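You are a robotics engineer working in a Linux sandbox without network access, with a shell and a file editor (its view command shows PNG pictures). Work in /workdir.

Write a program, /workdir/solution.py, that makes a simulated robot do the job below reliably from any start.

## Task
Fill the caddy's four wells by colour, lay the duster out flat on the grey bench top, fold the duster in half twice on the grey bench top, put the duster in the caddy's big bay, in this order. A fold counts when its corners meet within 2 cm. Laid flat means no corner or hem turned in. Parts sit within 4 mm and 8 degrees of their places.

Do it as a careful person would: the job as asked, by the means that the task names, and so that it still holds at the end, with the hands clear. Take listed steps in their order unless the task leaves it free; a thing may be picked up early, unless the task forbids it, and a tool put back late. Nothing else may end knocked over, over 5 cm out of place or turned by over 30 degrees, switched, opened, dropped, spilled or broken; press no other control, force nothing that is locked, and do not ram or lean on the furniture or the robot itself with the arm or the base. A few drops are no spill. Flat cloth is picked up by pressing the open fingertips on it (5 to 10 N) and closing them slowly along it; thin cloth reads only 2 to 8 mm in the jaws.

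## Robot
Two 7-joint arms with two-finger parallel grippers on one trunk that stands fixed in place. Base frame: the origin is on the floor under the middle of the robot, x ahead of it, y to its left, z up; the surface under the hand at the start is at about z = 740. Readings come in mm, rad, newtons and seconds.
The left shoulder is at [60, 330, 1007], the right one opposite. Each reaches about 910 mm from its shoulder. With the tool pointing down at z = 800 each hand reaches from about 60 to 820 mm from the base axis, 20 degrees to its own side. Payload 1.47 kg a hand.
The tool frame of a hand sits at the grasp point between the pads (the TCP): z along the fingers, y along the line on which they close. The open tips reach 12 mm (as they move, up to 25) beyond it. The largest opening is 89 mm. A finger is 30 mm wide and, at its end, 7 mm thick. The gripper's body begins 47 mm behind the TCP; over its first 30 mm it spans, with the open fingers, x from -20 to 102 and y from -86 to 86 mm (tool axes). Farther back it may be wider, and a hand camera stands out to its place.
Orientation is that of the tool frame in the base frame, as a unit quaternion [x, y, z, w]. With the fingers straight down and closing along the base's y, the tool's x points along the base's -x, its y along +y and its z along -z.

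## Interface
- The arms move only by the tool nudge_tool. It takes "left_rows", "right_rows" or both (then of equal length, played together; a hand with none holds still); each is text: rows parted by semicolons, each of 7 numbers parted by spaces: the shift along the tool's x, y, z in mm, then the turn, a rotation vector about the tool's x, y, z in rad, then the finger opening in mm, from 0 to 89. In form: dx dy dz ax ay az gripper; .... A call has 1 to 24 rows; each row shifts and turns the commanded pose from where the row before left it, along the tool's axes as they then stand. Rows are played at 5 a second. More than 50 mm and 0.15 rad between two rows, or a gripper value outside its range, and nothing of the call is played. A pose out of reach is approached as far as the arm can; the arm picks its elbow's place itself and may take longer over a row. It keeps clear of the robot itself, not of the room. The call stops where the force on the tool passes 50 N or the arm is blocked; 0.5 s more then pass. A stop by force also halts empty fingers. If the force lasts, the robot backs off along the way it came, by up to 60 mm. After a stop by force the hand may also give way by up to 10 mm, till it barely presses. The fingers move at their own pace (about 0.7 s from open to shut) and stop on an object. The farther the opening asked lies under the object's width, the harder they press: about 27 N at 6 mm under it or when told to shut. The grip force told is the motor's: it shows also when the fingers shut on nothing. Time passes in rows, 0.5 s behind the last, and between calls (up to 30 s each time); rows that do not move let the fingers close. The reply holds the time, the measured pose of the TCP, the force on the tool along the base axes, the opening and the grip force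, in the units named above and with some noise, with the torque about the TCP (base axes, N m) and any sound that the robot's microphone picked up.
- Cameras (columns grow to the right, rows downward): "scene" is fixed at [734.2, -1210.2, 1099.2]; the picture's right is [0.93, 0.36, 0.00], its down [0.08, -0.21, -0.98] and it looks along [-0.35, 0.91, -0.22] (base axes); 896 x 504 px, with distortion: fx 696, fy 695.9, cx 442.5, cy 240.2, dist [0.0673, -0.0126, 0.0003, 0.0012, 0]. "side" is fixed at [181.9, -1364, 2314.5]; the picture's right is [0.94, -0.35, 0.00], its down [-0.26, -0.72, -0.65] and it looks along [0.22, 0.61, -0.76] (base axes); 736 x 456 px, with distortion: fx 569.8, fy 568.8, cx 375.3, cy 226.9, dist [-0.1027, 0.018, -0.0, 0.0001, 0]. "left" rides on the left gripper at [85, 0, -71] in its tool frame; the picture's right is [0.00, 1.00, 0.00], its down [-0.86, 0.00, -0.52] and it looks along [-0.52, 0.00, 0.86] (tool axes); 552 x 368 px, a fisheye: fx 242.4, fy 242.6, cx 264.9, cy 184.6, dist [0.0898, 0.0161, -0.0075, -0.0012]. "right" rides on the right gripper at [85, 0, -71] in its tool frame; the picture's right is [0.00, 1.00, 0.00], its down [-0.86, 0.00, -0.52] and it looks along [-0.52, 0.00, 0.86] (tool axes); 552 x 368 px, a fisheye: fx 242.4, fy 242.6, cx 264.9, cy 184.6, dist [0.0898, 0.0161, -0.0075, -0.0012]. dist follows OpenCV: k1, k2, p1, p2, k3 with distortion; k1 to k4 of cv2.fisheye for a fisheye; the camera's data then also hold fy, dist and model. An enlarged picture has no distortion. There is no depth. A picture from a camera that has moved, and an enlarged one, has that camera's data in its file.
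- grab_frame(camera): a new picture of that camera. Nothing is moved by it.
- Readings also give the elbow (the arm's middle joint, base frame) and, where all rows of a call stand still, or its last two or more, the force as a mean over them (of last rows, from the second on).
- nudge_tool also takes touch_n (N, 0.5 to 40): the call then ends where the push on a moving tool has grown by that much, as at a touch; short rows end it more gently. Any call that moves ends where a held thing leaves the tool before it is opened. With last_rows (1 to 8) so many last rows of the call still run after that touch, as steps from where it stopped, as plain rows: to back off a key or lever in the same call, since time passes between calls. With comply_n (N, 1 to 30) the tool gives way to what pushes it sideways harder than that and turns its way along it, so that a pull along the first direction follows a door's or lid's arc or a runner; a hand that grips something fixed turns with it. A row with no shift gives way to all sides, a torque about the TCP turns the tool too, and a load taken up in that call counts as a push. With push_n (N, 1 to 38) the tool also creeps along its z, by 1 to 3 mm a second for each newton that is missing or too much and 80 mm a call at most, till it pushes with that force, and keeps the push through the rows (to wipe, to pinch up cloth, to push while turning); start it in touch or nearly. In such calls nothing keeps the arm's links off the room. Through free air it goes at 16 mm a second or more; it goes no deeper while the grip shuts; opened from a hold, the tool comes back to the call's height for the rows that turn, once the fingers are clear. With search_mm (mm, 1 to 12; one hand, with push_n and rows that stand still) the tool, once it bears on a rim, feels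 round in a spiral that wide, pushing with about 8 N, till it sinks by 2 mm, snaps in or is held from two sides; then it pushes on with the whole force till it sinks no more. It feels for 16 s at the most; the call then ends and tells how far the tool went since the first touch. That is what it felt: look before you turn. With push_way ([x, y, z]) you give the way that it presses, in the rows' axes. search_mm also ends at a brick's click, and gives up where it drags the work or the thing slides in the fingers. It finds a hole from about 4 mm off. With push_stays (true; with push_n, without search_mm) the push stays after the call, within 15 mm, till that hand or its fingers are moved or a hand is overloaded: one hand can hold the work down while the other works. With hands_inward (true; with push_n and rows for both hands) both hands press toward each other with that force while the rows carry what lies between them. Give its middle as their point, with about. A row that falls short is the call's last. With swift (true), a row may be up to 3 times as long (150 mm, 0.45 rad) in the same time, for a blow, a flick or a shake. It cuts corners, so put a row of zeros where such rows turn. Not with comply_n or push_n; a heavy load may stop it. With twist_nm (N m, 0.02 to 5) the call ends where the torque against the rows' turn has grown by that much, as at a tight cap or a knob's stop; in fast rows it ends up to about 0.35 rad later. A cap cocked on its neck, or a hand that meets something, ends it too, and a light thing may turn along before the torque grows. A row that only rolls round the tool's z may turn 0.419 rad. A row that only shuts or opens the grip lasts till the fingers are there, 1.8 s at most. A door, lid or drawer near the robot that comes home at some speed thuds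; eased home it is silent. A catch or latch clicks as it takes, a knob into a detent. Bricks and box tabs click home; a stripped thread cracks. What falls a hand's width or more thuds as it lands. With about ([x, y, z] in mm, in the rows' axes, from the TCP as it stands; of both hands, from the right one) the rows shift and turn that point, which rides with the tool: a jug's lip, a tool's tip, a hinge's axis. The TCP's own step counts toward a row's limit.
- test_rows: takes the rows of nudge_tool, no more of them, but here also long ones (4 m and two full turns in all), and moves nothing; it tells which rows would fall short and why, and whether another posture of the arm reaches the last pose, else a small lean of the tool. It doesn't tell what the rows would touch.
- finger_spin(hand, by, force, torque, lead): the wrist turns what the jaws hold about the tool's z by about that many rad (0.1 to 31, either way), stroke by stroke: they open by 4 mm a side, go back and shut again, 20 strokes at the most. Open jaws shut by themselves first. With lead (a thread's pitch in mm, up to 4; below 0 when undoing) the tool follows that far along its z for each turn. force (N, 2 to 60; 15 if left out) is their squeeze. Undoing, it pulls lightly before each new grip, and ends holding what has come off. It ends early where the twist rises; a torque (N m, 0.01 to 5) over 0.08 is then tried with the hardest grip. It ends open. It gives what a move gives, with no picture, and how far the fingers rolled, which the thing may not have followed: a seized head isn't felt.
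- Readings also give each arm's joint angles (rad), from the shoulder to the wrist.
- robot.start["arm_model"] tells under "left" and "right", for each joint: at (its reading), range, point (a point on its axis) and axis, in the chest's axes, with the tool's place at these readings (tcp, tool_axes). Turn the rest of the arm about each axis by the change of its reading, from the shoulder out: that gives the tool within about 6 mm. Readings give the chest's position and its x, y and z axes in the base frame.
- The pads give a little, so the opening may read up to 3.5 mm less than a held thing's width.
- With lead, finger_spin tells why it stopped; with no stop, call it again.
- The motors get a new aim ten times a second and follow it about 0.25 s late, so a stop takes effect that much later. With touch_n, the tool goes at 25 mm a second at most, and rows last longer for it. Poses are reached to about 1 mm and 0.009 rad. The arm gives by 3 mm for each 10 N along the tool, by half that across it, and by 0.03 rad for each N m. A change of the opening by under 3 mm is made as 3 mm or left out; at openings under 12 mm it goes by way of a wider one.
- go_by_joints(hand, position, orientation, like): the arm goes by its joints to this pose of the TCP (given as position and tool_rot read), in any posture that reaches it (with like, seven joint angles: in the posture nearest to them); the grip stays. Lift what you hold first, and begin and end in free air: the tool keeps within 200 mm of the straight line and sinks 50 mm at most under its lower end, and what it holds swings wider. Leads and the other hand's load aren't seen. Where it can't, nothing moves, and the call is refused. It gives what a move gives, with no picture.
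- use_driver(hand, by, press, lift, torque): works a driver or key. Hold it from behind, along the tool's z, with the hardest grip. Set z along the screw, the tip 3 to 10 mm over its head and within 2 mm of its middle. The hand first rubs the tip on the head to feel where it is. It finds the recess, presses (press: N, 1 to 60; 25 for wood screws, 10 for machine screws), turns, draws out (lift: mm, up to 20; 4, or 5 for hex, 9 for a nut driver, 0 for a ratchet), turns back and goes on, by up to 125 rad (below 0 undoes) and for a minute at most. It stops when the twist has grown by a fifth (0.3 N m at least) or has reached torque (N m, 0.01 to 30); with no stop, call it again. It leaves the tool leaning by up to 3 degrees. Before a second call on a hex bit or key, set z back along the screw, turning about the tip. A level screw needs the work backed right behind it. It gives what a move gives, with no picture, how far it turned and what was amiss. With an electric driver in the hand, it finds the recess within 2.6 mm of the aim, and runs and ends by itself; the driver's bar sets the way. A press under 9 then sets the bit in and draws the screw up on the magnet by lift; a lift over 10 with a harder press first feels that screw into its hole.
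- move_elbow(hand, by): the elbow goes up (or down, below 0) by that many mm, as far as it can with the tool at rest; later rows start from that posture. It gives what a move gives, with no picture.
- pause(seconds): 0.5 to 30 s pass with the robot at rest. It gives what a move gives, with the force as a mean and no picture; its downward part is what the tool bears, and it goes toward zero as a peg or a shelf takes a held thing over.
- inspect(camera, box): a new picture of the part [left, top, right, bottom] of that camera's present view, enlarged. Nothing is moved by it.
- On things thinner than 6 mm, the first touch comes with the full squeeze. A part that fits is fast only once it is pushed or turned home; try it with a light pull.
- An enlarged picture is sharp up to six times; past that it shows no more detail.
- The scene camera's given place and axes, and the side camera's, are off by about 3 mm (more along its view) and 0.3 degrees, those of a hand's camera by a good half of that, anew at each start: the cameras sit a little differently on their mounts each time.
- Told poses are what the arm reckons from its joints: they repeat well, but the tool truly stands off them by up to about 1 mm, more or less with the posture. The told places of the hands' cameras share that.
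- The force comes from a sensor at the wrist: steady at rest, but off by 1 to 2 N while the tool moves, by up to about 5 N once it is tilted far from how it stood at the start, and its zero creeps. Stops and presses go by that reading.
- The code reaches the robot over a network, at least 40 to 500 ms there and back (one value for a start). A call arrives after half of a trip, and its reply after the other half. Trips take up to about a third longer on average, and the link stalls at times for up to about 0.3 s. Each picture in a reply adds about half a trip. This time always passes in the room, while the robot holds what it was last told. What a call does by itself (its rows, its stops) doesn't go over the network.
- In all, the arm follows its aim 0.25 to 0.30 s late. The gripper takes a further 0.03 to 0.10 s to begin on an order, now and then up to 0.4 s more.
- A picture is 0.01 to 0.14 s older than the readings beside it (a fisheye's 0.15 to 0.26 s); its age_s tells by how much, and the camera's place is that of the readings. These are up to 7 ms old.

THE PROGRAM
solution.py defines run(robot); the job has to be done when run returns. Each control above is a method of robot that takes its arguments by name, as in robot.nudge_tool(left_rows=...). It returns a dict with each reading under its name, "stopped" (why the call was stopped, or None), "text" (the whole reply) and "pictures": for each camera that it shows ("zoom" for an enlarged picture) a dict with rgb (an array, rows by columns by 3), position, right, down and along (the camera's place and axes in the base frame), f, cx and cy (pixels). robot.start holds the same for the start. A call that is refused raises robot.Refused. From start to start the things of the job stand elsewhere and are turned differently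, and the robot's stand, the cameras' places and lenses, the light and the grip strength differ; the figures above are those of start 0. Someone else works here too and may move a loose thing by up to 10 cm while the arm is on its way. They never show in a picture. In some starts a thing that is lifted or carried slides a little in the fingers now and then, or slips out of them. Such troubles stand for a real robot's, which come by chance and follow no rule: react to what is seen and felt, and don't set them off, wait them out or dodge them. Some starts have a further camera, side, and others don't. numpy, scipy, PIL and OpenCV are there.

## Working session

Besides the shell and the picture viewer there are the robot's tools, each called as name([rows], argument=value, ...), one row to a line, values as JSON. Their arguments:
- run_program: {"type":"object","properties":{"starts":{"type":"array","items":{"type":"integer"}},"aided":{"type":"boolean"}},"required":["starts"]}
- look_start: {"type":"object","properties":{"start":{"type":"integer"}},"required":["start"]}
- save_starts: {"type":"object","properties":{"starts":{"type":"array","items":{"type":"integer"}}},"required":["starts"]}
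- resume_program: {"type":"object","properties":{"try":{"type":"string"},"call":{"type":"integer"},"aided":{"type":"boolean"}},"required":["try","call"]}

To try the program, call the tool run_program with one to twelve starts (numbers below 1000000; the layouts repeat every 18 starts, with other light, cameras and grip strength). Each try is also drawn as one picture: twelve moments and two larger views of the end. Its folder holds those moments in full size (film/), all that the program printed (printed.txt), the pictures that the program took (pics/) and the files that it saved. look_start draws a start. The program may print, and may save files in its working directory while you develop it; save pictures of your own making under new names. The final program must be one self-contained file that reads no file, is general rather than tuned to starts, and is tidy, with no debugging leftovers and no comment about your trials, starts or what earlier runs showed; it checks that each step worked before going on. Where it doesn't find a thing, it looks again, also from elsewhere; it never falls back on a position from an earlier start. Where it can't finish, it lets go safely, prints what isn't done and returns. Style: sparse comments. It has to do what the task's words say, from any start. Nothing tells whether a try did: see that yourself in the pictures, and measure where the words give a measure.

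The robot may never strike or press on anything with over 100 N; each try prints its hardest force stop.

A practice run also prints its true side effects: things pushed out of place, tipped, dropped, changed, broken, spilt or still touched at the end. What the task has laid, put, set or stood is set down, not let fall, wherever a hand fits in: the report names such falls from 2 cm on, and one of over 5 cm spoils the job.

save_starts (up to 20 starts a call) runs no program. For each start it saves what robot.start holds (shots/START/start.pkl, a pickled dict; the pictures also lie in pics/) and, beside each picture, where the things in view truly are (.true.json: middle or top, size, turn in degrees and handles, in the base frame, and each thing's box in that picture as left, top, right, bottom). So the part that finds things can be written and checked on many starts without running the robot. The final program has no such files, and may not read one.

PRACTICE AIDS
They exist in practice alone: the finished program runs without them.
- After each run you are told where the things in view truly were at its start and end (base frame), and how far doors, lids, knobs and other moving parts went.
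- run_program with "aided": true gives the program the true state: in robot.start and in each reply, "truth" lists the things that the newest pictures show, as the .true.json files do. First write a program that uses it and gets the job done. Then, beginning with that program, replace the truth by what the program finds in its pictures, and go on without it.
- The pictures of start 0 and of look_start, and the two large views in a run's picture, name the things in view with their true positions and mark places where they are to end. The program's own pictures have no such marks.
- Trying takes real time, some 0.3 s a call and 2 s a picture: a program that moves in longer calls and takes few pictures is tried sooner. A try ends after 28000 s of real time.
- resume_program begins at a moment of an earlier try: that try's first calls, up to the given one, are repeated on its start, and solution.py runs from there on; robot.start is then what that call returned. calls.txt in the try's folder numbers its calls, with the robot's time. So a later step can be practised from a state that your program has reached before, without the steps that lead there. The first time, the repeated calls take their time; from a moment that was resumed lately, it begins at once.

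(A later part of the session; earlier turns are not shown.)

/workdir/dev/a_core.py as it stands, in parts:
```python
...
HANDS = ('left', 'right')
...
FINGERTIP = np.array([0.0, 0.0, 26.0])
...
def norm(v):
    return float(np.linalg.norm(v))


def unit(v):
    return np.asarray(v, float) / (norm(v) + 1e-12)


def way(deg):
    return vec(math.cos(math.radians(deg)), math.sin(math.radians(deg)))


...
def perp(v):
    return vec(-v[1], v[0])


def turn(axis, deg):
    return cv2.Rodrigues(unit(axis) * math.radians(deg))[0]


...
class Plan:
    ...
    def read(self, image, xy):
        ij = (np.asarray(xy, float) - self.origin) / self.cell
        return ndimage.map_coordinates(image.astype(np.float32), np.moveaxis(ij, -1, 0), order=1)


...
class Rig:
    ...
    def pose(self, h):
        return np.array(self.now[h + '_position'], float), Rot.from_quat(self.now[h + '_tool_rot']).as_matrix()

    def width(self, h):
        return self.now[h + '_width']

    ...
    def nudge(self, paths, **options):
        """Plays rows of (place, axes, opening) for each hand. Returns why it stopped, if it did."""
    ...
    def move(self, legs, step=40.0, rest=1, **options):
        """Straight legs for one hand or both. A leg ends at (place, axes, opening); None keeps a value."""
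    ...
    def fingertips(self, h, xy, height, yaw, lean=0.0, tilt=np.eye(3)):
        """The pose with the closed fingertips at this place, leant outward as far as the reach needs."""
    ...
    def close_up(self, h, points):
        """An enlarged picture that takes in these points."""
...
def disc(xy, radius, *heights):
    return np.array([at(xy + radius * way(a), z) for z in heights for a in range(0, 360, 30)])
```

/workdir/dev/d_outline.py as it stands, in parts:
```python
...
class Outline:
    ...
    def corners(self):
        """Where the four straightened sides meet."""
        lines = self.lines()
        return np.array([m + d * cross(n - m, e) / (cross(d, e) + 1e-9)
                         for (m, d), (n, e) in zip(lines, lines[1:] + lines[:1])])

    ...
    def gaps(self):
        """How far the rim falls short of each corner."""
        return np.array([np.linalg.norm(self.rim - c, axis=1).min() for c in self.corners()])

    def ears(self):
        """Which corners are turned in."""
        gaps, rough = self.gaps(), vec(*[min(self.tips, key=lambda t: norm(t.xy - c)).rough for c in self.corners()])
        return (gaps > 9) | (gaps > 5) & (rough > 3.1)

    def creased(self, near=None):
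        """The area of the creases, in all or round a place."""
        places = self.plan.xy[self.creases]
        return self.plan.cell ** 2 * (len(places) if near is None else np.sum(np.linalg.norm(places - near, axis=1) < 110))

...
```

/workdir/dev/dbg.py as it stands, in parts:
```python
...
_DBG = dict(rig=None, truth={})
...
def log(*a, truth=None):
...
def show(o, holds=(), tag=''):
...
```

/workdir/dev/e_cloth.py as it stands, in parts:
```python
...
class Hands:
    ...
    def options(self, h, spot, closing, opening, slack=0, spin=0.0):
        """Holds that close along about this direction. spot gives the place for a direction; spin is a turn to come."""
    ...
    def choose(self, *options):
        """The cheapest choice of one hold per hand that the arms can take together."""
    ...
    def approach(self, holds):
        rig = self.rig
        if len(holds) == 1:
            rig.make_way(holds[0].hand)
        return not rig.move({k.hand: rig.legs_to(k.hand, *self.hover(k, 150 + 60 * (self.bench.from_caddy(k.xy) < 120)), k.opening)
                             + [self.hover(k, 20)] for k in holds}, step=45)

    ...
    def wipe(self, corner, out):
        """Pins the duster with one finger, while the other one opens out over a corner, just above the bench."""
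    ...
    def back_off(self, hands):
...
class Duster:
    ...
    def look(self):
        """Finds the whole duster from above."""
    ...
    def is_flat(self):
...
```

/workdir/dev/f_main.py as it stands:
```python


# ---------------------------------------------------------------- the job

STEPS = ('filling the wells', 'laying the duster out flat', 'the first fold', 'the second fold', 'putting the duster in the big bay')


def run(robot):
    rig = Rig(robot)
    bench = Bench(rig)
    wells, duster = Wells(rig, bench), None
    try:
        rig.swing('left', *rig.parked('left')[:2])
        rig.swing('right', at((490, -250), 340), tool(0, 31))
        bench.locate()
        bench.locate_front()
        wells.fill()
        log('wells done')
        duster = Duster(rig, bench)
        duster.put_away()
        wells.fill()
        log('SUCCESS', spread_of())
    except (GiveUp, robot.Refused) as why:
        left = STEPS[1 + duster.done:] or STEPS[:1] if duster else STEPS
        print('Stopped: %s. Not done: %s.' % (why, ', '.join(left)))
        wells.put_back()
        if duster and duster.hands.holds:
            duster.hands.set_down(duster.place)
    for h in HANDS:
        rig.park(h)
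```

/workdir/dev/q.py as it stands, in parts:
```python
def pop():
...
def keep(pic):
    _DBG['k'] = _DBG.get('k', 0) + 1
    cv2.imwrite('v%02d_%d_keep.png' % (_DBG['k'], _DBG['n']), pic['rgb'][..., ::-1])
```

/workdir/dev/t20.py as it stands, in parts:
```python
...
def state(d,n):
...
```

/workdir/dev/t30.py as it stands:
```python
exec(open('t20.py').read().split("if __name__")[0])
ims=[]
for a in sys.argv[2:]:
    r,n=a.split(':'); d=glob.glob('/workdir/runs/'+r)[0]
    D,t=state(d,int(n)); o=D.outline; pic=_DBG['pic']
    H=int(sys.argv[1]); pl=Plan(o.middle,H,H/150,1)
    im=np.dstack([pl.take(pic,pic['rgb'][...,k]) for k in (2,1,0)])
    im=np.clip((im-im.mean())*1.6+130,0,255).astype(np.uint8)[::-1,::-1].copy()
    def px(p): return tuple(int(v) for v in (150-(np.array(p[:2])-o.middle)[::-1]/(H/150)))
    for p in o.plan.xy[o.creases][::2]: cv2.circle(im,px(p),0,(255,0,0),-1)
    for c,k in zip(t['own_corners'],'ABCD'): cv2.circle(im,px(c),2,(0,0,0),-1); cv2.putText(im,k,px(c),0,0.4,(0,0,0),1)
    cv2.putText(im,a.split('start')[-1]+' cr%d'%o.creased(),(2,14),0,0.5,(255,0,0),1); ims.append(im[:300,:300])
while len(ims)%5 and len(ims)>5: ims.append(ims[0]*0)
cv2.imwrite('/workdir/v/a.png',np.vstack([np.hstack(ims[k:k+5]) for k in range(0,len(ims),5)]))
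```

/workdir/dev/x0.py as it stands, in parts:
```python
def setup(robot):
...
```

```bash
cd /workdir/dev; grep -E ">>|flat\?" ../runs/060_start72/log.txt | awk '{ if ($0 ~ /flat\?/) print substr($0,1,110); else print $1,$4,$5,$6}' | sed -n '6,60p'; python3 t30.py 190 060_start72:302 060_start72:308 060_start72:322 060_start72:336 060_start72:346 060_start72:373 060_start72:380 060_start72:394 060_start72:400 060_start72:427 060_start72:433 060_start72:496 060_start72:502 060_start69:252 060_start64:252
```

```text
[288 >> hem 2.08
[302 626s 2107w] flat? 0.93 [287. 289. 289. 292.] [ 7.  0. 18.  6.] 348.8 (0.26 0.08 1.00 0.18) | TRUE 723,233
[302 >> wipe 
[308 643s 2139w] flat? 0.93 [285. 289. 291. 291.] [ 7.  1. 10.  5.] 114.8 (0.25 0.08 1.00 0.20) | TRUE 723,233
[308 >> flip 
[322 >> hem 1.52
[336 721s 2341w] flat? 0.94 [290. 289. 290. 291.] [ 2. 12.  3. 10.] 1599.8 (0.28 1.00 0.03 1.00) | TRUE 415,23
[336 >> wipe 
[346 747s 2388w] flat? 0.95 [290. 291. 291. 291.] [ 0. 13.  3.  9.] 749.2 (0.27 1.00 0.00 1.00) | TRUE 415,239
[346 >> flip 
[360 >> hem 1.17
[373 819s 2579w] flat? 0.92 [288. 297. 292. 278.] [ 9. 10. 22.  4.] 42.8 (0.15 1.00 1.00 0.35) | TRUE 705,261,
[373 >> wipe 
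[379 834s 2611w] flat? 0.92 [288. 297. 294. 278.] [ 8.  9. 22.  4.] 24.8 (0.12 0.00 1.00 0.35) | TRUE 708,260,
[379 >> hem 4.89
[394 876s 2735w] flat? 0.94 [285. 291. 292. 291.] [ 6.  1. 20.  2.] 267.8 (0.19 0.00 1.00 0.19) | TRUE 723,232
[394 >> wipe 
[400 890s 2766w] flat? 0.94 [286. 291. 291. 292.] [ 6.  0. 10.  4.] 114.8 (0.17 0.02 1.00 0.18) | TRUE 723,232
[400 >> flip 
[414 >> hem 1.61
[427 960s 2975w] flat? 0.95 [293. 290. 289. 294.] [ 3. 14.  3.  2.] 605.2 (0.09 1.00 0.05 0.00) | TRUE 414,240
[427 >> wipe 
[433 975s 3007w] flat? 0.95 [292. 290. 289. 294.] [ 3. 13.  3.  1.] 814.5 (0.14 1.00 0.05 0.02) | TRUE 414,240
[433 >> flip 
[447 >> hem 1.11
[460 >> turn 
[466 >> hem 2.06
[480 >> hem 3.79
[496 1140s 3443w] flat? 0.94 [287. 291. 290. 292.] [ 1.  1. 11.  6.] 72.0 (0.13 0.02 1.00 0.12) | TRUE 720,244
[496 >> wipe 
[502 1155s 3474w] flat? 0.94 [287. 291. 290. 291.] [1. 1. 9. 6.] 112.5 (0.16 0.02 0.14 0.16) | TRUE 720,244,74
[502 >> FLAT 
[516 >> fold_first 
[523 >> fold_second 
[533 >> fold_second 
[542 >> stow 
[559 >> stow 
```

View /workdir/v/a.png

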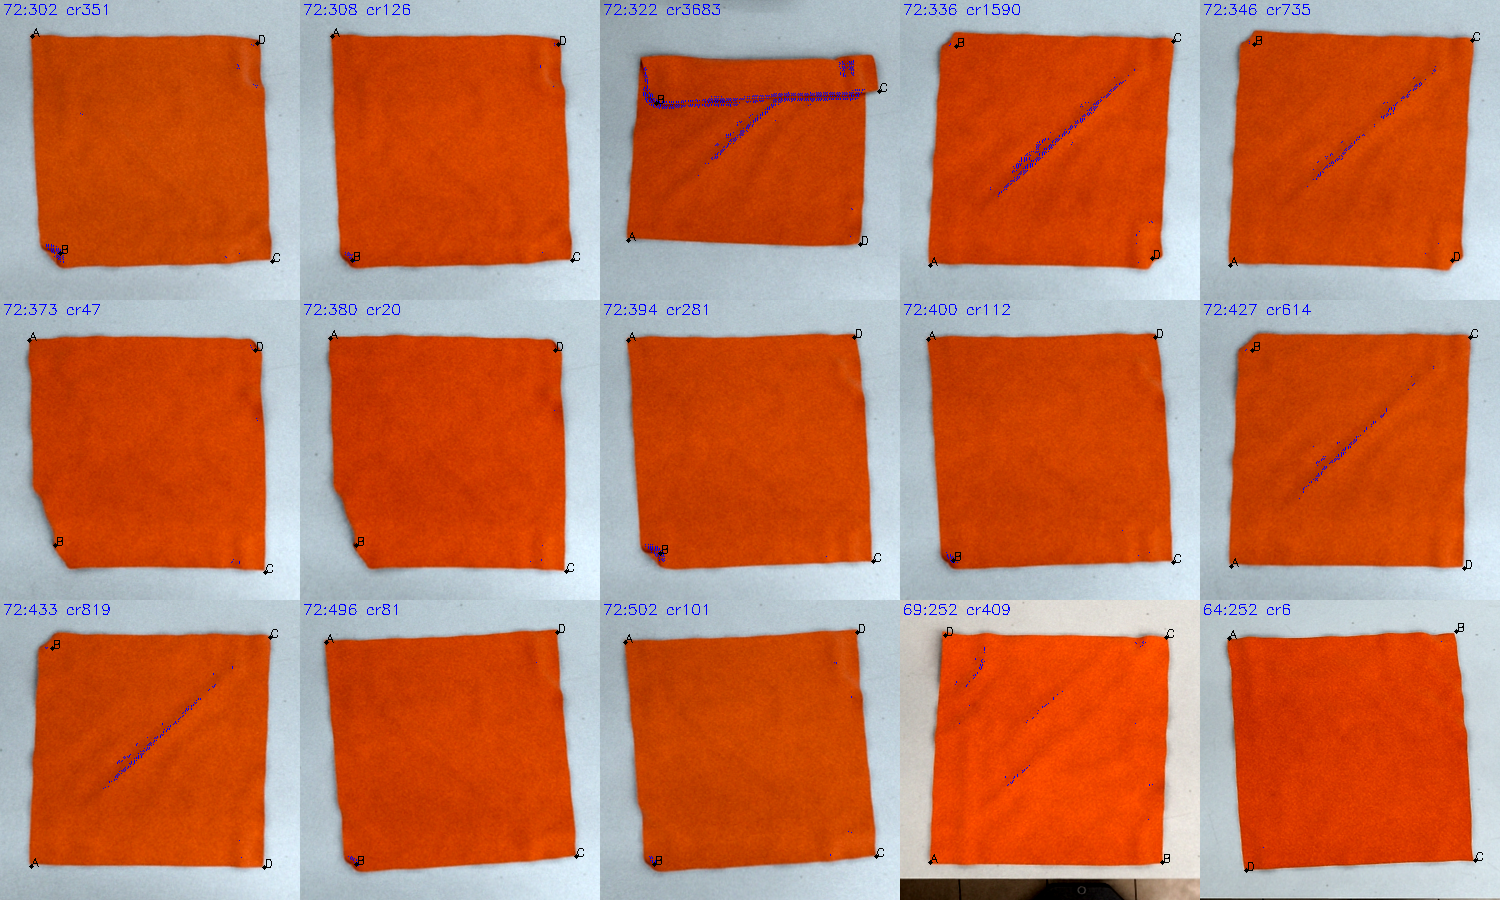

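```bash
cd /workdir/dev; cat x0.py q.py x8.py; sed -n 60,131p dbg.py; cat queue.json
```

```text
def setup(robot):
    rig = _DBG['rig'] = Rig(Spy(robot))
    rig.opening = {h: min(89, rig.width(h)) for h in HANDS}
    rig.robot.grab_frame(camera='scene')
    T = _DBG['truth']
    bx, by = T['grey bench top']['top'][:2]
    b = Bench(rig)
    top = max([T[n]['centre'][1] for n in ('polish jar', 'dust brush', 'swab tube', 'screen spray') if n in T] + [-999])
    b.bay, b.ahead, b.front, b.caddy_side = vec(bx - 147, by - 345), vec(1, 0), bx - 340, max(by - 245, top + 25)
    b.wells = {c: b.bay + (130, y) for c, y in zip(THINGS, (-66.5, -16.5, 24.5, 72.4))}
    d = Duster(rig, b)
    d.near = vec(*T['duster']['centre'][:2])
    return rig, d


def corners(rig, h='left'):
    rig.robot.grab_frame(camera=h)
    return np.array(_DBG['truth']['duster']['own_corners'])


def pop():
    import json
    q = json.load(open('/workdir/dev/queue.json'))
    v = q.pop(0)
    json.dump(q, open('/workdir/dev/queue.json', 'w'))
    log('VAR', v)
    return v


def true_corners():
    return np.array(_DBG['truth']['duster']['own_corners'])


def keep(pic):
    _DBG['k'] = _DBG.get('k', 0) + 1
    cv2.imwrite('v%02d_%d_keep.png' % (_DBG['k'], _DBG['n']), pic['rgb'][..., ::-1])


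def true_corners():
    return np.array(_DBG['truth']['duster']['own_corners'])


def run(robot):
    rig, d = setup(robot)
    d.bench.review = lambda: []
    d.bench.front -= 9
    v = pop()
    d.look()
    if v.get('turn'):
        d.is_flat()
        d.turn_round(way(v['turn']))
        show(d.look(), [], 'turned')
        d.is_flat()
        return
    n = d.folds()
    if n == 0:
        n = d.advance(d.fold_first, 0) and d.folds()
    if n == 1:
        n = d.advance(d.fold_second, 1) and d.folds()
    if n == 2:
        d.advance(d.stow, 2)
        d.folds()
        d.in_bay()
            return r
        return call


def show(o, holds=(), tag=''):
    _DBG['k'] = _DBG.get('k', 0) + 1
    pic, plan = _DBG['pic'], Plan(o.middle, 230, 1.15, 1.0)
    im = np.dstack([plan.take(pic, pic['rgb'][..., c]) for c in (2, 1, 0)]).astype(np.uint8)[::-1, ::-1].copy()

    def px(xy):
        ij = (np.asarray(xy[:2]) - plan.origin) / plan.cell
        return int(plan.shape[1] - 1 - ij[1]), int(plan.shape[0] - 1 - ij[0])
    for p, d, c in zip(o.rim[::3], o.inward[::3], o.clean[::3]):
        if c > 0.25:
            cv2.line(im, px(p - 9 * d), px(p - (9 + 14 * c) * d), (0, 170, 0) if c > 0.6 else (0, 200, 220), 2)
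    for k in holds:
        c = way(k.yaw + 90)
        for s in (-1, 1):
            m = k.xy + s * (k.opening / 2 + 3) * c
            cv2.line(im, px(m - 15 * perp(c)), px(m + 15 * perp(c)), (255, 0, 0) if k.hand == 'left' else (255, 255, 0), 5)
    for i, c in enumerate(_DBG['truth'].get('duster', {}).get('own_corners', [])):
        cv2.circle(im, px(c), 4, (0, 0, 0), -1)
        cv2.putText(im, 'ABCD'[i], px(np.array(c[:2]) - (0, 5)), 0, 0.7, (0, 0, 0), 2)
    cv2.putText(im, '%.2f %s' % (o.share, tag), (4, 392), 0, 0.85, (160, 0, 0), 2)
    cv2.imwrite('v%02d_%d.png' % (_DBG['k'], _DBG['n']), im)
    log('>>', tag)


def snap(tag, holds, size=230, level=False):
    rig = _DBG['rig']
    if 'scene' not in _DBG:
        _DBG['scene'] = rig.robot.start['pictures'].get('scene') or rig.robot.grab_frame(camera='scene')['pictures']['scene']
    sc = _DBG['scene']
    c = np.mean([rig.pose(k.hand)[0] for k in holds], 0)
    c[2] = c[2] + 90 if level else (c[2] + BENCH) / 2 + 20
    u = project(sc, c)
    r = sc['f'] * size / norm(c - sc['position'])
    box = np.clip(np.r_[u - r, u + r], 0, [896, 504, 896, 504]).astype(int).tolist()
    im = rig.robot.inspect(camera='scene', box=box)['pictures']['zoom']['rgb']
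    _DBG['k'] = _DBG.get('k', 0) + 1
    cv2.imwrite('v%02d_%d_%s.png' % (_DBG['k'], _DBG['n'], tag), im[..., ::-1])
    log(tag, truth='duster')


_sort_colours = sort_colours


def sort_colours(pic, grey):
    _DBG['pic'] = pic
    return _sort_colours(pic, grey)


def spread_of():
    c = np.array(_DBG['truth'].get('duster', {}).get('own_corners', np.zeros((4, 3))))
    return sorted(round(norm(a - b)) for a, b in itertools.combinations(c, 2))


def show_air(pics, shape, tip):
    ims = []
    for pic in pics:
        top = np.r_[shape[:, :2].mean(0), BENCH + 380]
        side = perp(unit((top - pic['position'])[:2]))
        z, u = np.mgrid[230:-250:-1.2, 150:-150:-1.2]
        uv = project(pic, top + u[..., None] * np.r_[side, 0] + z[..., None] * UP).astype(np.float32)
        im = pic['rgb'][..., ::-1].copy()
        cv2.circle(im, tuple(int(v) for v in project(pic, tip)), 3, (255, 0, 0), -1)
        for c in _DBG['truth'].get('duster', {}).get('own_corners', []):
            cv2.circle(im, tuple(int(v) for v in project(pic, c)), 2, (0, 0, 0), -1)
        ims.append(cv2.remap(im, uv[..., 0], uv[..., 1], cv2.INTER_LINEAR))
    _DBG['k'] = _DBG.get('k', 0) + 1
    cv2.imwrite('v%02d_%d_air.png' % (_DBG['k'], _DBG['n']), np.hstack(ims))
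    log('tip', tip, truth='duster')
[]
```

```bash
cd /workdir/dev; cat > x9.py <<'E'


def true_corners():
    return np.array(_DBG['truth']['duster']['own_corners'])


def rub(hands, corner, out, pin, start, widths, force, dwell, then=()):
    rig = hands.rig
    for k in hands.choose([k for h in HANDS for k in hands.options(h, lambda _: corner - 26 * out, out, 89)]):
        k.xy, k.opening = corner - (pin - start / 2) * out + np.clip(k.lean, -13, 13) * way(k.yaw), start
        if hands.approach([k]):
            cant = turn(np.r_[-perp(out), 0], 2.5)
            rig.move({k.hand: [rig.fingertips(k.hand, k.xy, z, k.yaw, k.lean, cant) for z in (14, -12)]}, step=4, touch_n=3, rest=0)
            p, R = rig.pose(k.hand)
            rig.nudge({k.hand: [(p + np.r_[out, 0] * (w - start) / 2, R, w) for w in widths]}, push_n=4)
            keep(rig.close_up(k.hand, disc(corner - 15 * out, 45, 0)))
            log('wiped', truth='duster')
            p, R = rig.pose(k.hand)
            w = widths[-1]
            R2 = turn(np.r_[-perp(out), 0], -(2.5 + dwell[1])) @ R
            p2 = p + R @ FINGERTIP * 0.7 - R2 @ FINGERTIP * 0.7
            rig.nudge({k.hand: [(p2, R2, w)] * dwell[0]}, push_n=force)
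            if then:
                p, R = rig.pose(k.hand)
                rig.nudge({k.hand: [(p, R, v) for v in then[0]]}, push_n=force)
                keep(rig.close_up(k.hand, disc(corner - 15 * out, 45, 0)))
                log('pinched', rig.width(k.hand), truth='duster')
                p, R = rig.pose(k.hand)
                rig.nudge({k.hand: [(p, R, v) for v in then[1]]}, push_n=4)
            keep(rig.close_up(k.hand, disc(corner - 15 * out, 45, 0)))
            log('pressed', truth='duster')
        hands.back_off([k.hand])


def run(robot):
    rig, d = setup(robot)
    d.bench.review = lambda: []
    d.bench.front -= 9
    for v in pop():
        o = d.look()
        d.is_flat()
        show(o, [], str(v[0]))
        corner = o.corners()[np.linalg.norm(o.corners() - true_corners()[1, :2], axis=1).argmin()]
        out = unit(corner - o.middle)
        if v[0] == 'wipe':
            d.hands.wipe(corner, out)
        elif v[0] == 'press':
            rub(d.hands, corner, out, 69, 14, np.r_[14, 14, 14:v[1]:4, v[1], v[1]], v[2], (v[3], 1.5))
        elif v[0] == 'pinch':
            rub(d.hands, corner, out, v[1], v[2], np.r_[v[2], v[2], v[2]:v[3]:3, v[3], v[3]], 7, (4, 0),
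                (np.r_[v[3]:v[4]:-3, v[4], v[4], v[4]], np.r_[v[4]:v[3] + 6:3, v[3] + 6, v[3] + 6]))
    show(d.look(), [], 'end')
    d.is_flat()
E
echo '[[["press",58,6,20],["press",58,25,20],["pinch",38,12,30,0]]]' > queue.json; ./mk.sh a_core.py dbg.py b_see.py c_wells.py d_outline.py e_cloth.py x0.py q.py x9.py; grep -n -E "^(30[0-3]) " ../runs/060_start72/calls.txt
```

```text
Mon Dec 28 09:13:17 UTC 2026
300:300 621.6 s nudge_tool
301:301 625.6 s nudge_tool
302:302 625.7 s inspect
303:303 629.7 s nudge_tool
```

resume_program(try="060_start72", call=302, aided=true)

```text
start 72: the program ran to its end; ended at 713 s after 42 calls; force stops 0; side effects: none; picture: runs/061_start72/film.png
truly, at the start (base frame, mm): screen spray middle [337.0, -456.0, 800.0], turned 122.0 degrees; swab tube middle [368.0, -121.0, 789.0], turned -180.0 degrees; dust brush middle [317.0, -123.0, 790.0], turned -99.0 degrees; polish jar middle [344.0, -540.0, 768.0], turned 64.0 degrees; duster middle [518.0, 184.0, 758.0], its own corners [[518.0, 269.0, 756.0], [561.0, 202.0, 741.0], [414.0, 86.0, 741.0], [501.0, 249.0, 751.0]], 25% lying open; grey bench top top [635.0, -30.0, 740.0], turned -90.0 degrees; caddy's big bay top [488.0, -375.0, 744.0], turned -90.0 degrees; cleaning caddy middle [520.0, -375.0, 755.0], turned -90.0 degrees
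truly, at the end (base frame, mm): screen spray middle [617.0, -303.0, 804.0], turned -134.0 degrees; swab tube middle [617.0, -352.0, 793.0], turned 145.0 degrees; dust brush middle [617.0, -393.0, 794.0], turned -98.0 degrees; polish jar middle [617.0, -442.0, 772.0], turned 10.0 degrees; duster middle [654.0, -56.0, 751.0], its own corners [[662.0, -33.0, 741.0], [767.0, -58.0, 741.0], [549.0, -34.0, 741.0], [584.0, -97.0, 755.0]], 30% lying open; grey bench top top [635.0, -30.0, 740.0], turned -90.0 degrees; caddy's big bay top [488.0, -375.0, 744.0], turned -90.0 degrees; scrap tray middle [475.0, -748.0, 752.0], turned 0.0 degrees; cleaning caddy middle [520.0, -375.0, 755.0], turned -90.0 degrees
```

```bash
cd /workdir; cut -c1-200 runs/061_start72/log.txt | head -30; cat runs/061_start72/printed.txt | head -5; ls runs/061_start72
```

```text
[1 623s 2007w] VAR ((press 58 6 20) (press 58 25 20) (pinch 38 12 30 0))
[2 623s 2010w]    ! nudge_tool hardest press of base, trunk or arm so far: 46 N
[3 625s 2011w] >> press
[8 639s 2050w] wiped | TRUE 633,-36,741 744,-76,741 522,-29,743 553,-93,758 0.3
[10 643s 2078w] pressed | TRUE 634,-36,741 744,-77,741 523,-29,742 554,-94,757 0.3
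[12 650s 2090w] straighten left (0.20 0.26 0.70 1.44 -0.42 1.31 0.94) (0.80 0.21 -0.02 1.45 -0.23 1.26 0.82)
[14 652s 2094w] >> press
[19 665s 2132w] wiped | TRUE 633,-36,741 743,-75,741 522,-29,741 551,-94,756 0.3
[21 670s 2160w] pressed | TRUE 659,-32,741 746,-60,747 550,-27,742 580,-92,757 0.28
[22 670s 2170w]    ! nudge_tool hardest press of base, trunk or arm so far: 46 N / stopped in row 5 (right hand): the held thing left the tool; the commanded pose is now the measured one
[23 676s 2177w] straighten left (0.22 0.29 0.68 1.41 -0.43 1.31 0.94) (0.79 0.23 -0.02 1.42 -0.23 1.27 0.82)
[25 678s 2181w] >> pinch
[30 690s 2215w] wiped | TRUE 656,-34,741 761,-59,743 546,-27,741 574,-93,756 0.3
[33 696s 2243w] pinched 0.00 | TRUE 664,-34,741 764,-53,744 558,-33,744 591,-97,757 0.3
[35 704s 2284w] pressed | TRUE 663,-33,741 765,-56,741 550,-34,741 584,-97,755 0.29
[37 710s 2294w] straighten left (0.27 0.35 0.63 1.32 -0.46 1.34 0.92) (0.77 0.30 -0.02 1.34 -0.22 1.28 0.80)
[39 713s 2299w] >> end
calls.txt
film
film.png
log.txt
pics
pics.txt
printed.txt
solution.py
v01_3.png
v02_8_keep.png
v03_10_keep.png
v04_14.png
v05_19_keep.png
v06_21_keep.png
v07_25.png
v08_30_keep.png
v09_33_keep.png
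v10_35_keep.png
v11_39.png
```

```bash
cd /workdir/dev; mkdir -p old/v060; cp a_core.py b_see.py c_wells.py d_outline.py e_cloth.py f_main.py old/v060/
cat > t32.py <<'E'
exec(open('t20.py').read().split("if __name__")[0])
rows=[];sh=[]
for d in sorted(glob.glob('/workdir/runs/060_start*')+glob.glob('/workdir/runs/055_start*')):
    seen=set()
    for l in open(d+'/log.txt'):
        if 'flat?' in l and 'TRUE' in l:
            n=int(l.split()[0][1:])
            if n in seen: continue
            seen.add(n)
            D,t=state(d,n); o=D.outline; C=o.corners(); T=np.array(t['own_corners'],float)
            T=T[[np.linalg.norm(T[:,:2]-c,axis=1).argmin() for c in C]]
            pl=o.plan.xy[o.creases]
            for i,c in enumerate(C):
                out=unit(c-o.middle)
                rows.append((o.gaps()[i],min(o.tips,key=lambda t:norm(t.xy-c)).rough,(np.linalg.norm(pl-c,axis=1)<32).sum()*2.25,(c-T[i,:2])@out,T[i,2]-740,d[-2:],n))
            sh.append((d[-2:],n,(norm(C[0]-C[2])-norm(C[1]-C[3]))/1.414,(norm(T[0,:2]-T[2,:2])-norm(T[1,:2]-T[3,:2]))/1.414,o.ears().any(),o.creased()))
for r in sorted(rows):
    if 3.8<r[0]<12 or r[0]<=3.8 and r[3]>9: print('gap %4.1f rough %3.1f cr %3d | in %4.1f z %2d  %s:%d'%r)
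print(' '.join('%s:%d(%.0f/%.0f)'%s[:4] for s in sh if not s[4] and s[5]<600))
E
python3 t32.py
```

```text
gap  3.8 rough 0.9 cr   0 | in  0.5 z  1  72:433
gap  3.9 rough 0.9 cr   0 | in  0.7 z  3  69:252
gap  3.9 rough 0.9 cr   0 | in -0.6 z  1  51:236
gap  3.9 rough 1.1 cr   0 | in -1.6 z  1  65:178
gap  3.9 rough 0.7 cr   0 | in -1.4 z  1  62:288
gap  3.9 rough 0.8 cr   0 | in -0.2 z  1  58:158
gap  3.9 rough 0.8 cr   0 | in -0.6 z  1  62:327
gap  3.9 rough 0.7 cr   0 | in -0.5 z  1  62:171
gap  3.9 rough 1.2 cr   0 | in -0.5 z  1  70:267
gap  4.0 rough 0.7 cr   0 | in  1.6 z  1  51:236
gap  4.0 rough 0.8 cr   6 | in -4.7 z  3  72:379
gap  4.0 rough 1.6 cr   4 | in  3.1 z  1  66:180
gap  4.0 rough 1.1 cr   0 | in  1.2 z  1  70:267
gap  4.0 rough 0.5 cr   0 | in -2.0 z  1  62:236
gap  4.1 rough 0.9 cr   0 | in -1.1 z  1  51:250
gap  4.1 rough 1.6 cr  27 | in  3.1 z  1  53:250
gap  4.1 rough 0.8 cr   0 | in  1.0 z  1  70:261
gap  4.1 rough 1.5 cr   4 | in  4.6 z  9  68:396
gap  4.2 rough 1.2 cr   0 | in  1.8 z  1  55:347
gap  4.2 rough 0.8 cr   0 | in -2.5 z  1  58:158
gap  4.2 rough 0.6 cr   0 | in  2.4 z  1  63:172
gap  4.2 rough 0.9 cr   0 | in  0.8 z  4  69:294
gap  4.2 rough 3.0 cr   2 | in -7.0 z  1  51:236
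gap  4.3 rough 1.0 cr   0 | in  1.6 z  7  54:407
gap  4.3 rough 1.2 cr   0 | in -1.0 z  1  57:204
gap  4.3 rough 0.8 cr   0 | in  0.4 z  1  62:275
gap  4.3 rough 1.0 cr   0 | in  0.2 z  1  70:261
gap  4.3 rough 1.5 cr   0 | in  2.2 z  1  67:317
gap  4.4 rough 0.9 cr   0 | in  0.4 z  1  54:194
gap  4.4 rough 0.8 cr   0 | in -3.9 z  1  68:409
gap  4.4 rough 2.1 cr  18 | in  1.0 z  1  73:357
gap  4.4 rough 0.9 cr   0 | in  0.0 z  1  62:353
gap  4.4 rough 0.6 cr   0 | in  0.6 z  2  58:369
gap  4.5 rough 0.8 cr   0 | in -0.2 z  1  62:301
gap  4.5 rough 1.1 cr   0 | in  0.3 z  1  74:148
gap  4.5 rough 0.9 cr   0 | in  1.2 z  1  59:146
gap  4.5 rough 1.5 cr   0 | in  2.1 z  1  53:220
gap  4.6 rough 0.9 cr   0 | in  3.3 z  1  51:396
gap  4.6 rough 0.9 cr   0 | in  1.0 z  1  68:277
gap  4.6 rough 1.0 cr   0 | in  2.6 z  1  53:250
gap  4.6 rough 0.7 cr   0 | in  3.1 z  1  71:323
gap  4.6 rough 0.6 cr   0 | in  0.9 z  1  66:180
gap  4.6 rough 0.7 cr   0 | in  1.0 z  1  54:194
gap  4.6 rough 0.9 cr  65 | in -0.1 z  1  63:172
gap  4.6 rough 1.2 cr   0 | in -1.9 z  4  72:308
gap  4.7 rough 1.7 cr   0 | in  3.1 z  1  53:250
gap  4.7 rough 1.4 cr   0 | in  3.5 z  7  54:421
gap  4.7 rough 1.1 cr   0 | in -0.6 z  1  62:314
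gap  4.7 rough 0.8 cr   0 | in -2.7 z  6  64:281
gap  4.7 rough 1.1 cr   0 | in  0.1 z  2  54:407
gap  4.7 rough 0.8 cr   0 | in  5.4 z 14  67:317
gap  4.7 rough 0.7 cr   0 | in -0.1 z  1  62:184
gap  4.7 rough 0.8 cr   0 | in  1.1 z  1  58:326
gap  4.8 rough 0.9 cr   0 | in -1.0 z  1  59:160
gap  4.8 rough 1.1 cr   0 | in  1.7 z  1  66:180
gap  4.8 rough 1.0 cr   0 | in  1.3 z  6  54:377
gap  4.8 rough 0.8 cr  29 | in  1.3 z 13  54:162
gap  4.8 rough 0.8 cr   0 | in -0.2 z  1  69:252
gap  4.9 rough 1.3 cr   0 | in  1.8 z  3  54:392
gap  4.9 rough 0.9 cr   0 | in -1.0 z  1  68:368
gap  4.9 rough 0.8 cr   0 | in -1.8 z  6  64:294
gap  4.9 rough 1.4 cr   0 | in -1.4 z  4  72:302
gap  4.9 rough 0.5 cr   0 | in  0.4 z  1  62:145
gap  5.0 rough 1.8 cr   0 | in  3.4 z  3  74:148
gap  5.0 rough 1.1 cr   0 | in  2.8 z  1  53:292
gap  5.0 rough 0.7 cr   0 | in  1.2 z  1  62:197
gap  5.0 rough 0.7 cr 162 | in  4.7 z 13  54:319
gap  5.0 rough 0.5 cr   0 | in  1.8 z  5  62:158
gap  5.1 rough 0.8 cr   0 | in  1.9 z  6  54:392
gap  5.1 rough 0.6 cr   0 | in  1.4 z  1  59:160
gap  5.1 rough 1.2 cr   0 | in  1.6 z  3  59:175
gap  5.1 rough 1.6 cr   0 | in  2.5 z  1  55:415
gap  5.2 rough 0.8 cr   0 | in -1.0 z  1  68:361
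gap  5.2 rough 1.0 cr   0 | in  1.2 z  1  53:235
gap  5.2 rough 1.6 cr   0 | in  1.4 z  8  68:277
gap  5.2 rough 0.9 cr   0 | in  5.6 z  1  61:179
gap  5.2 rough 1.4 cr   2 | in  1.4 z  3  51:396
gap  5.4 rough 0.7 cr   0 | in -1.6 z  1  65:178
gap  5.5 rough 0.6 cr   0 | in  2.8 z  1  69:294
gap  5.5 rough 1.5 cr   0 | in  0.5 z  6  54:361
gap  5.6 rough 1.0 cr   0 | in  0.4 z  1  57:419
gap  5.6 rough 1.2 cr   0 | in  3.2 z  1  55:334
gap  5.6 rough 0.6 cr   0 | in -0.8 z  1  54:178
gap  5.6 rough 0.7 cr  24 | in  8.1 z 18  70:267
gap  5.7 rough 1.0 cr   0 | in -2.1 z  2  68:145
gap  5.7 rough 1.5 cr   0 | in -0.5 z  5  72:496
gap  5.7 rough 1.0 cr   0 | in  0.1 z  5  72:502
gap  5.7 rough 1.5 cr   0 | in -0.5 z  2  55:401
gap  5.8 rough 0.7 cr   0 | in  6.3 z  1  61:179
gap  5.8 rough 0.9 cr   0 | in  2.3 z  1  64:433
gap  5.8 rough 1.0 cr   0 | in  4.0 z  1  53:235
gap  5.8 rough 1.3 cr   0 | in -0.2 z  4  68:396
gap  5.8 rough 1.0 cr   0 | in  2.9 z  1  53:277
gap  5.9 rough 0.6 cr   0 | in  3.0 z  1  53:264
gap  6.0 rough 4.7 cr  67 | in 10.4 z 12  55:334
gap  6.0 rough 1.1 cr   0 | in  4.9 z  1  66:393
gap  6.0 rough 1.7 cr   0 | in  2.9 z  1  64:281
gap  6.1 rough 0.9 cr   0 | in  2.6 z  1  68:250
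gap  6.1 rough 1.4 cr   0 | in  2.7 z  6  62:145
gap  6.1 rough 4.8 cr  11 | in 13.5 z  1  53:292
gap  6.2 rough 0.6 cr   0 | in  4.9 z  1  53:264
gap  6.3 rough 0.6 cr   0 | in  6.1 z  9  72:394
gap  6.3 rough 0.5 cr   0 | in -0.6 z  1  65:165
gap  6.3 rough 1.2 cr   0 | in  6.0 z  9  72:400
gap  6.3 rough 1.5 cr   2 | in -0.0 z  1  64:252
gap  6.4 rough 0.9 cr   0 | in -4.0 z  2  61:179
gap  6.4 rough 1.3 cr  40 | in  6.0 z  6  51:250
gap  6.5 rough 0.9 cr   0 | in  3.6 z  2  61:165
gap  6.5 rough 1.1 cr   0 | in  2.0 z  2  58:382
gap  6.5 rough 0.7 cr   0 | in  2.9 z  1  64:294
gap  6.6 rough 3.2 cr 153 | in 11.4 z 21  51:236
gap  6.6 rough 1.0 cr   9 | in  6.6 z  9  68:409
gap  6.6 rough 1.6 cr   0 | in  4.3 z  1  53:220
gap  6.7 rough 1.1 cr   9 | in  3.6 z  1  69:294
gap  6.8 rough 0.8 cr  13 | in  4.0 z  2  53:292
gap  6.8 rough 0.9 cr   0 | in  4.7 z  1  53:292
gap  6.8 rough 0.9 cr   0 | in  1.8 z  1  58:369
gap  6.8 rough 2.1 cr   0 | in  6.9 z  1  53:235
gap  6.9 rough 0.8 cr   0 | in  5.3 z  4  54:178
gap  6.9 rough 0.8 cr   9 | in 13.3 z 14  66:393
gap  6.9 rough 1.4 cr   0 | in  1.2 z  1  57:405
gap  7.0 rough 0.7 cr   0 | in  3.1 z  4  58:262
gap  7.1 rough 4.6 cr  20 | in 15.2 z  1  53:235
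gap  7.2 rough 0.5 cr   0 | in  1.8 z  2  54:421
gap  7.2 rough 1.0 cr   0 | in  4.5 z  1  53:264
gap  7.3 rough 0.9 cr  11 | in  8.8 z 10  72:302
gap  7.3 rough 4.0 cr   0 | in  4.6 z  1  68:250
gap  7.3 rough 0.9 cr   9 | in  9.6 z 10  72:308
gap  7.4 rough 1.1 cr   0 | in  4.4 z  4  54:194
gap  7.4 rough 1.2 cr   0 | in  4.2 z  4  57:204
gap  7.5 rough 4.8 cr   0 | in 16.3 z  1  53:264
gap  7.6 rough 1.1 cr   0 | in 11.9 z 13  66:360
gap  7.6 rough 3.7 cr  27 | in 10.7 z 11  55:388
gap  7.6 rough 0.8 cr   0 | in 12.3 z 13  66:354
gap  7.6 rough 1.7 cr 139 | in  4.1 z  2  64:433
gap  7.8 rough 1.1 cr   0 | in 21.3 z  1  66:180
gap  7.9 rough 5.6 cr   0 | in 14.0 z  1  53:220
gap  8.0 rough 2.0 cr   0 | in  4.3 z  2  58:326
gap  8.0 rough 0.8 cr  24 | in 13.6 z 14  66:387
gap  8.1 rough 1.1 cr   0 | in  8.3 z  1  57:204
gap  8.1 rough 1.0 cr  18 | in  4.5 z  1  63:172
gap  8.1 rough 1.6 cr  63 | in 12.8 z 17  72:502
gap  8.4 rough 4.2 cr   0 | in 14.4 z  1  68:368
gap  8.5 rough 4.8 cr  74 | in 13.3 z 12  55:347
gap  8.6 rough 1.8 cr   0 | in  0.4 z  6  58:326
gap  8.6 rough 2.1 cr   0 | in 13.1 z 11  72:379
gap  8.6 rough 3.7 cr  47 | in 11.1 z 11  55:401
gap  8.8 rough 3.2 cr  13 | in 13.7 z 11  72:373
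gap  8.9 rough 4.1 cr   0 | in 18.8 z  1  53:250
gap  9.0 rough 1.3 cr   0 | in  9.3 z  1  72:379
gap  9.0 rough 1.1 cr   0 | in  4.7 z  1  73:357
gap  9.1 rough 4.1 cr   0 | in 11.7 z  1  72:346
gap  9.1 rough 4.5 cr   0 | in 16.7 z  1  62:275
gap  9.2 rough 1.3 cr  40 | in 13.1 z 21  67:310
gap  9.5 rough 1.3 cr   0 | in  8.5 z  1  72:373
gap  9.7 rough 4.0 cr   0 | in 12.9 z  1  68:519
gap  9.7 rough 4.4 cr   0 | in 17.4 z  1  62:353
gap  9.8 rough 4.3 cr   2 | in 11.7 z  1  72:336
gap 10.0 rough 4.2 cr   0 | in 13.9 z  1  68:513
gap 10.1 rough 3.1 cr   0 | in  8.5 z  1  54:162
gap 10.2 rough 1.5 cr   0 | in  8.5 z  1  66:387
gap 10.2 rough 4.3 cr   9 | in 19.6 z  1  57:405
gap 10.4 rough 4.2 cr   0 | in 15.8 z  1  62:249
gap 10.4 rough 4.7 cr   0 | in 17.8 z  1  62:197
gap 10.5 rough 3.0 cr  99 | in 16.7 z 19  72:400
gap 10.6 rough 3.1 cr  92 | in 15.8 z 17  72:308
gap 10.8 rough 3.3 cr   0 | in 22.2 z  1  57:419
gap 10.8 rough 4.2 cr   0 | in 18.5 z  1  62:327
gap 10.9 rough 3.3 cr  74 | in 15.5 z 17  72:496
gap 11.1 rough 4.5 cr   0 | in 17.6 z  1  62:223
gap 11.2 rough 4.3 cr   0 | in 20.2 z  1  53:277
gap 11.3 rough 4.2 cr   0 | in 17.5 z  1  57:204
gap 11.5 rough 4.5 cr   0 | in 17.0 z  1  62:366
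gap 11.6 rough 3.4 cr   0 | in 25.8 z  1  61:165
gap 11.6 rough 3.7 cr  47 | in 14.2 z  9  55:361
gap 11.9 rough 4.2 cr   0 | in 17.0 z  1  62:314
51:250(2/8) 51:396(1/-3) 54:178(3/2) 54:194(-5/-9) 55:415(-6/-8) 56:184(-12/-12) 58:158(-9/-7) 58:326(-11/-6) 58:369(6/2) 58:382(6/2) 59:175(6/2) 61:179(-1/0) 63:172(6/5) 64:252(-7/-12) 64:281(-6/-8) 64:294(-7/-8) 64:433(-5/-2) 65:165(-5/-4) 65:178(-8/-4) 66:180(-6/-18) 66:393(6/-1) 67:317(-0/-7) 68:277(9/12) 68:396(-5/4) 68:409(3/6) 69:252(9/11) 69:294(10/5) 70:267(-10/-14) 71:323(5/5) 72:502(-11/-19) 73:357(-13/-4) 74:148(-12/-13)
```

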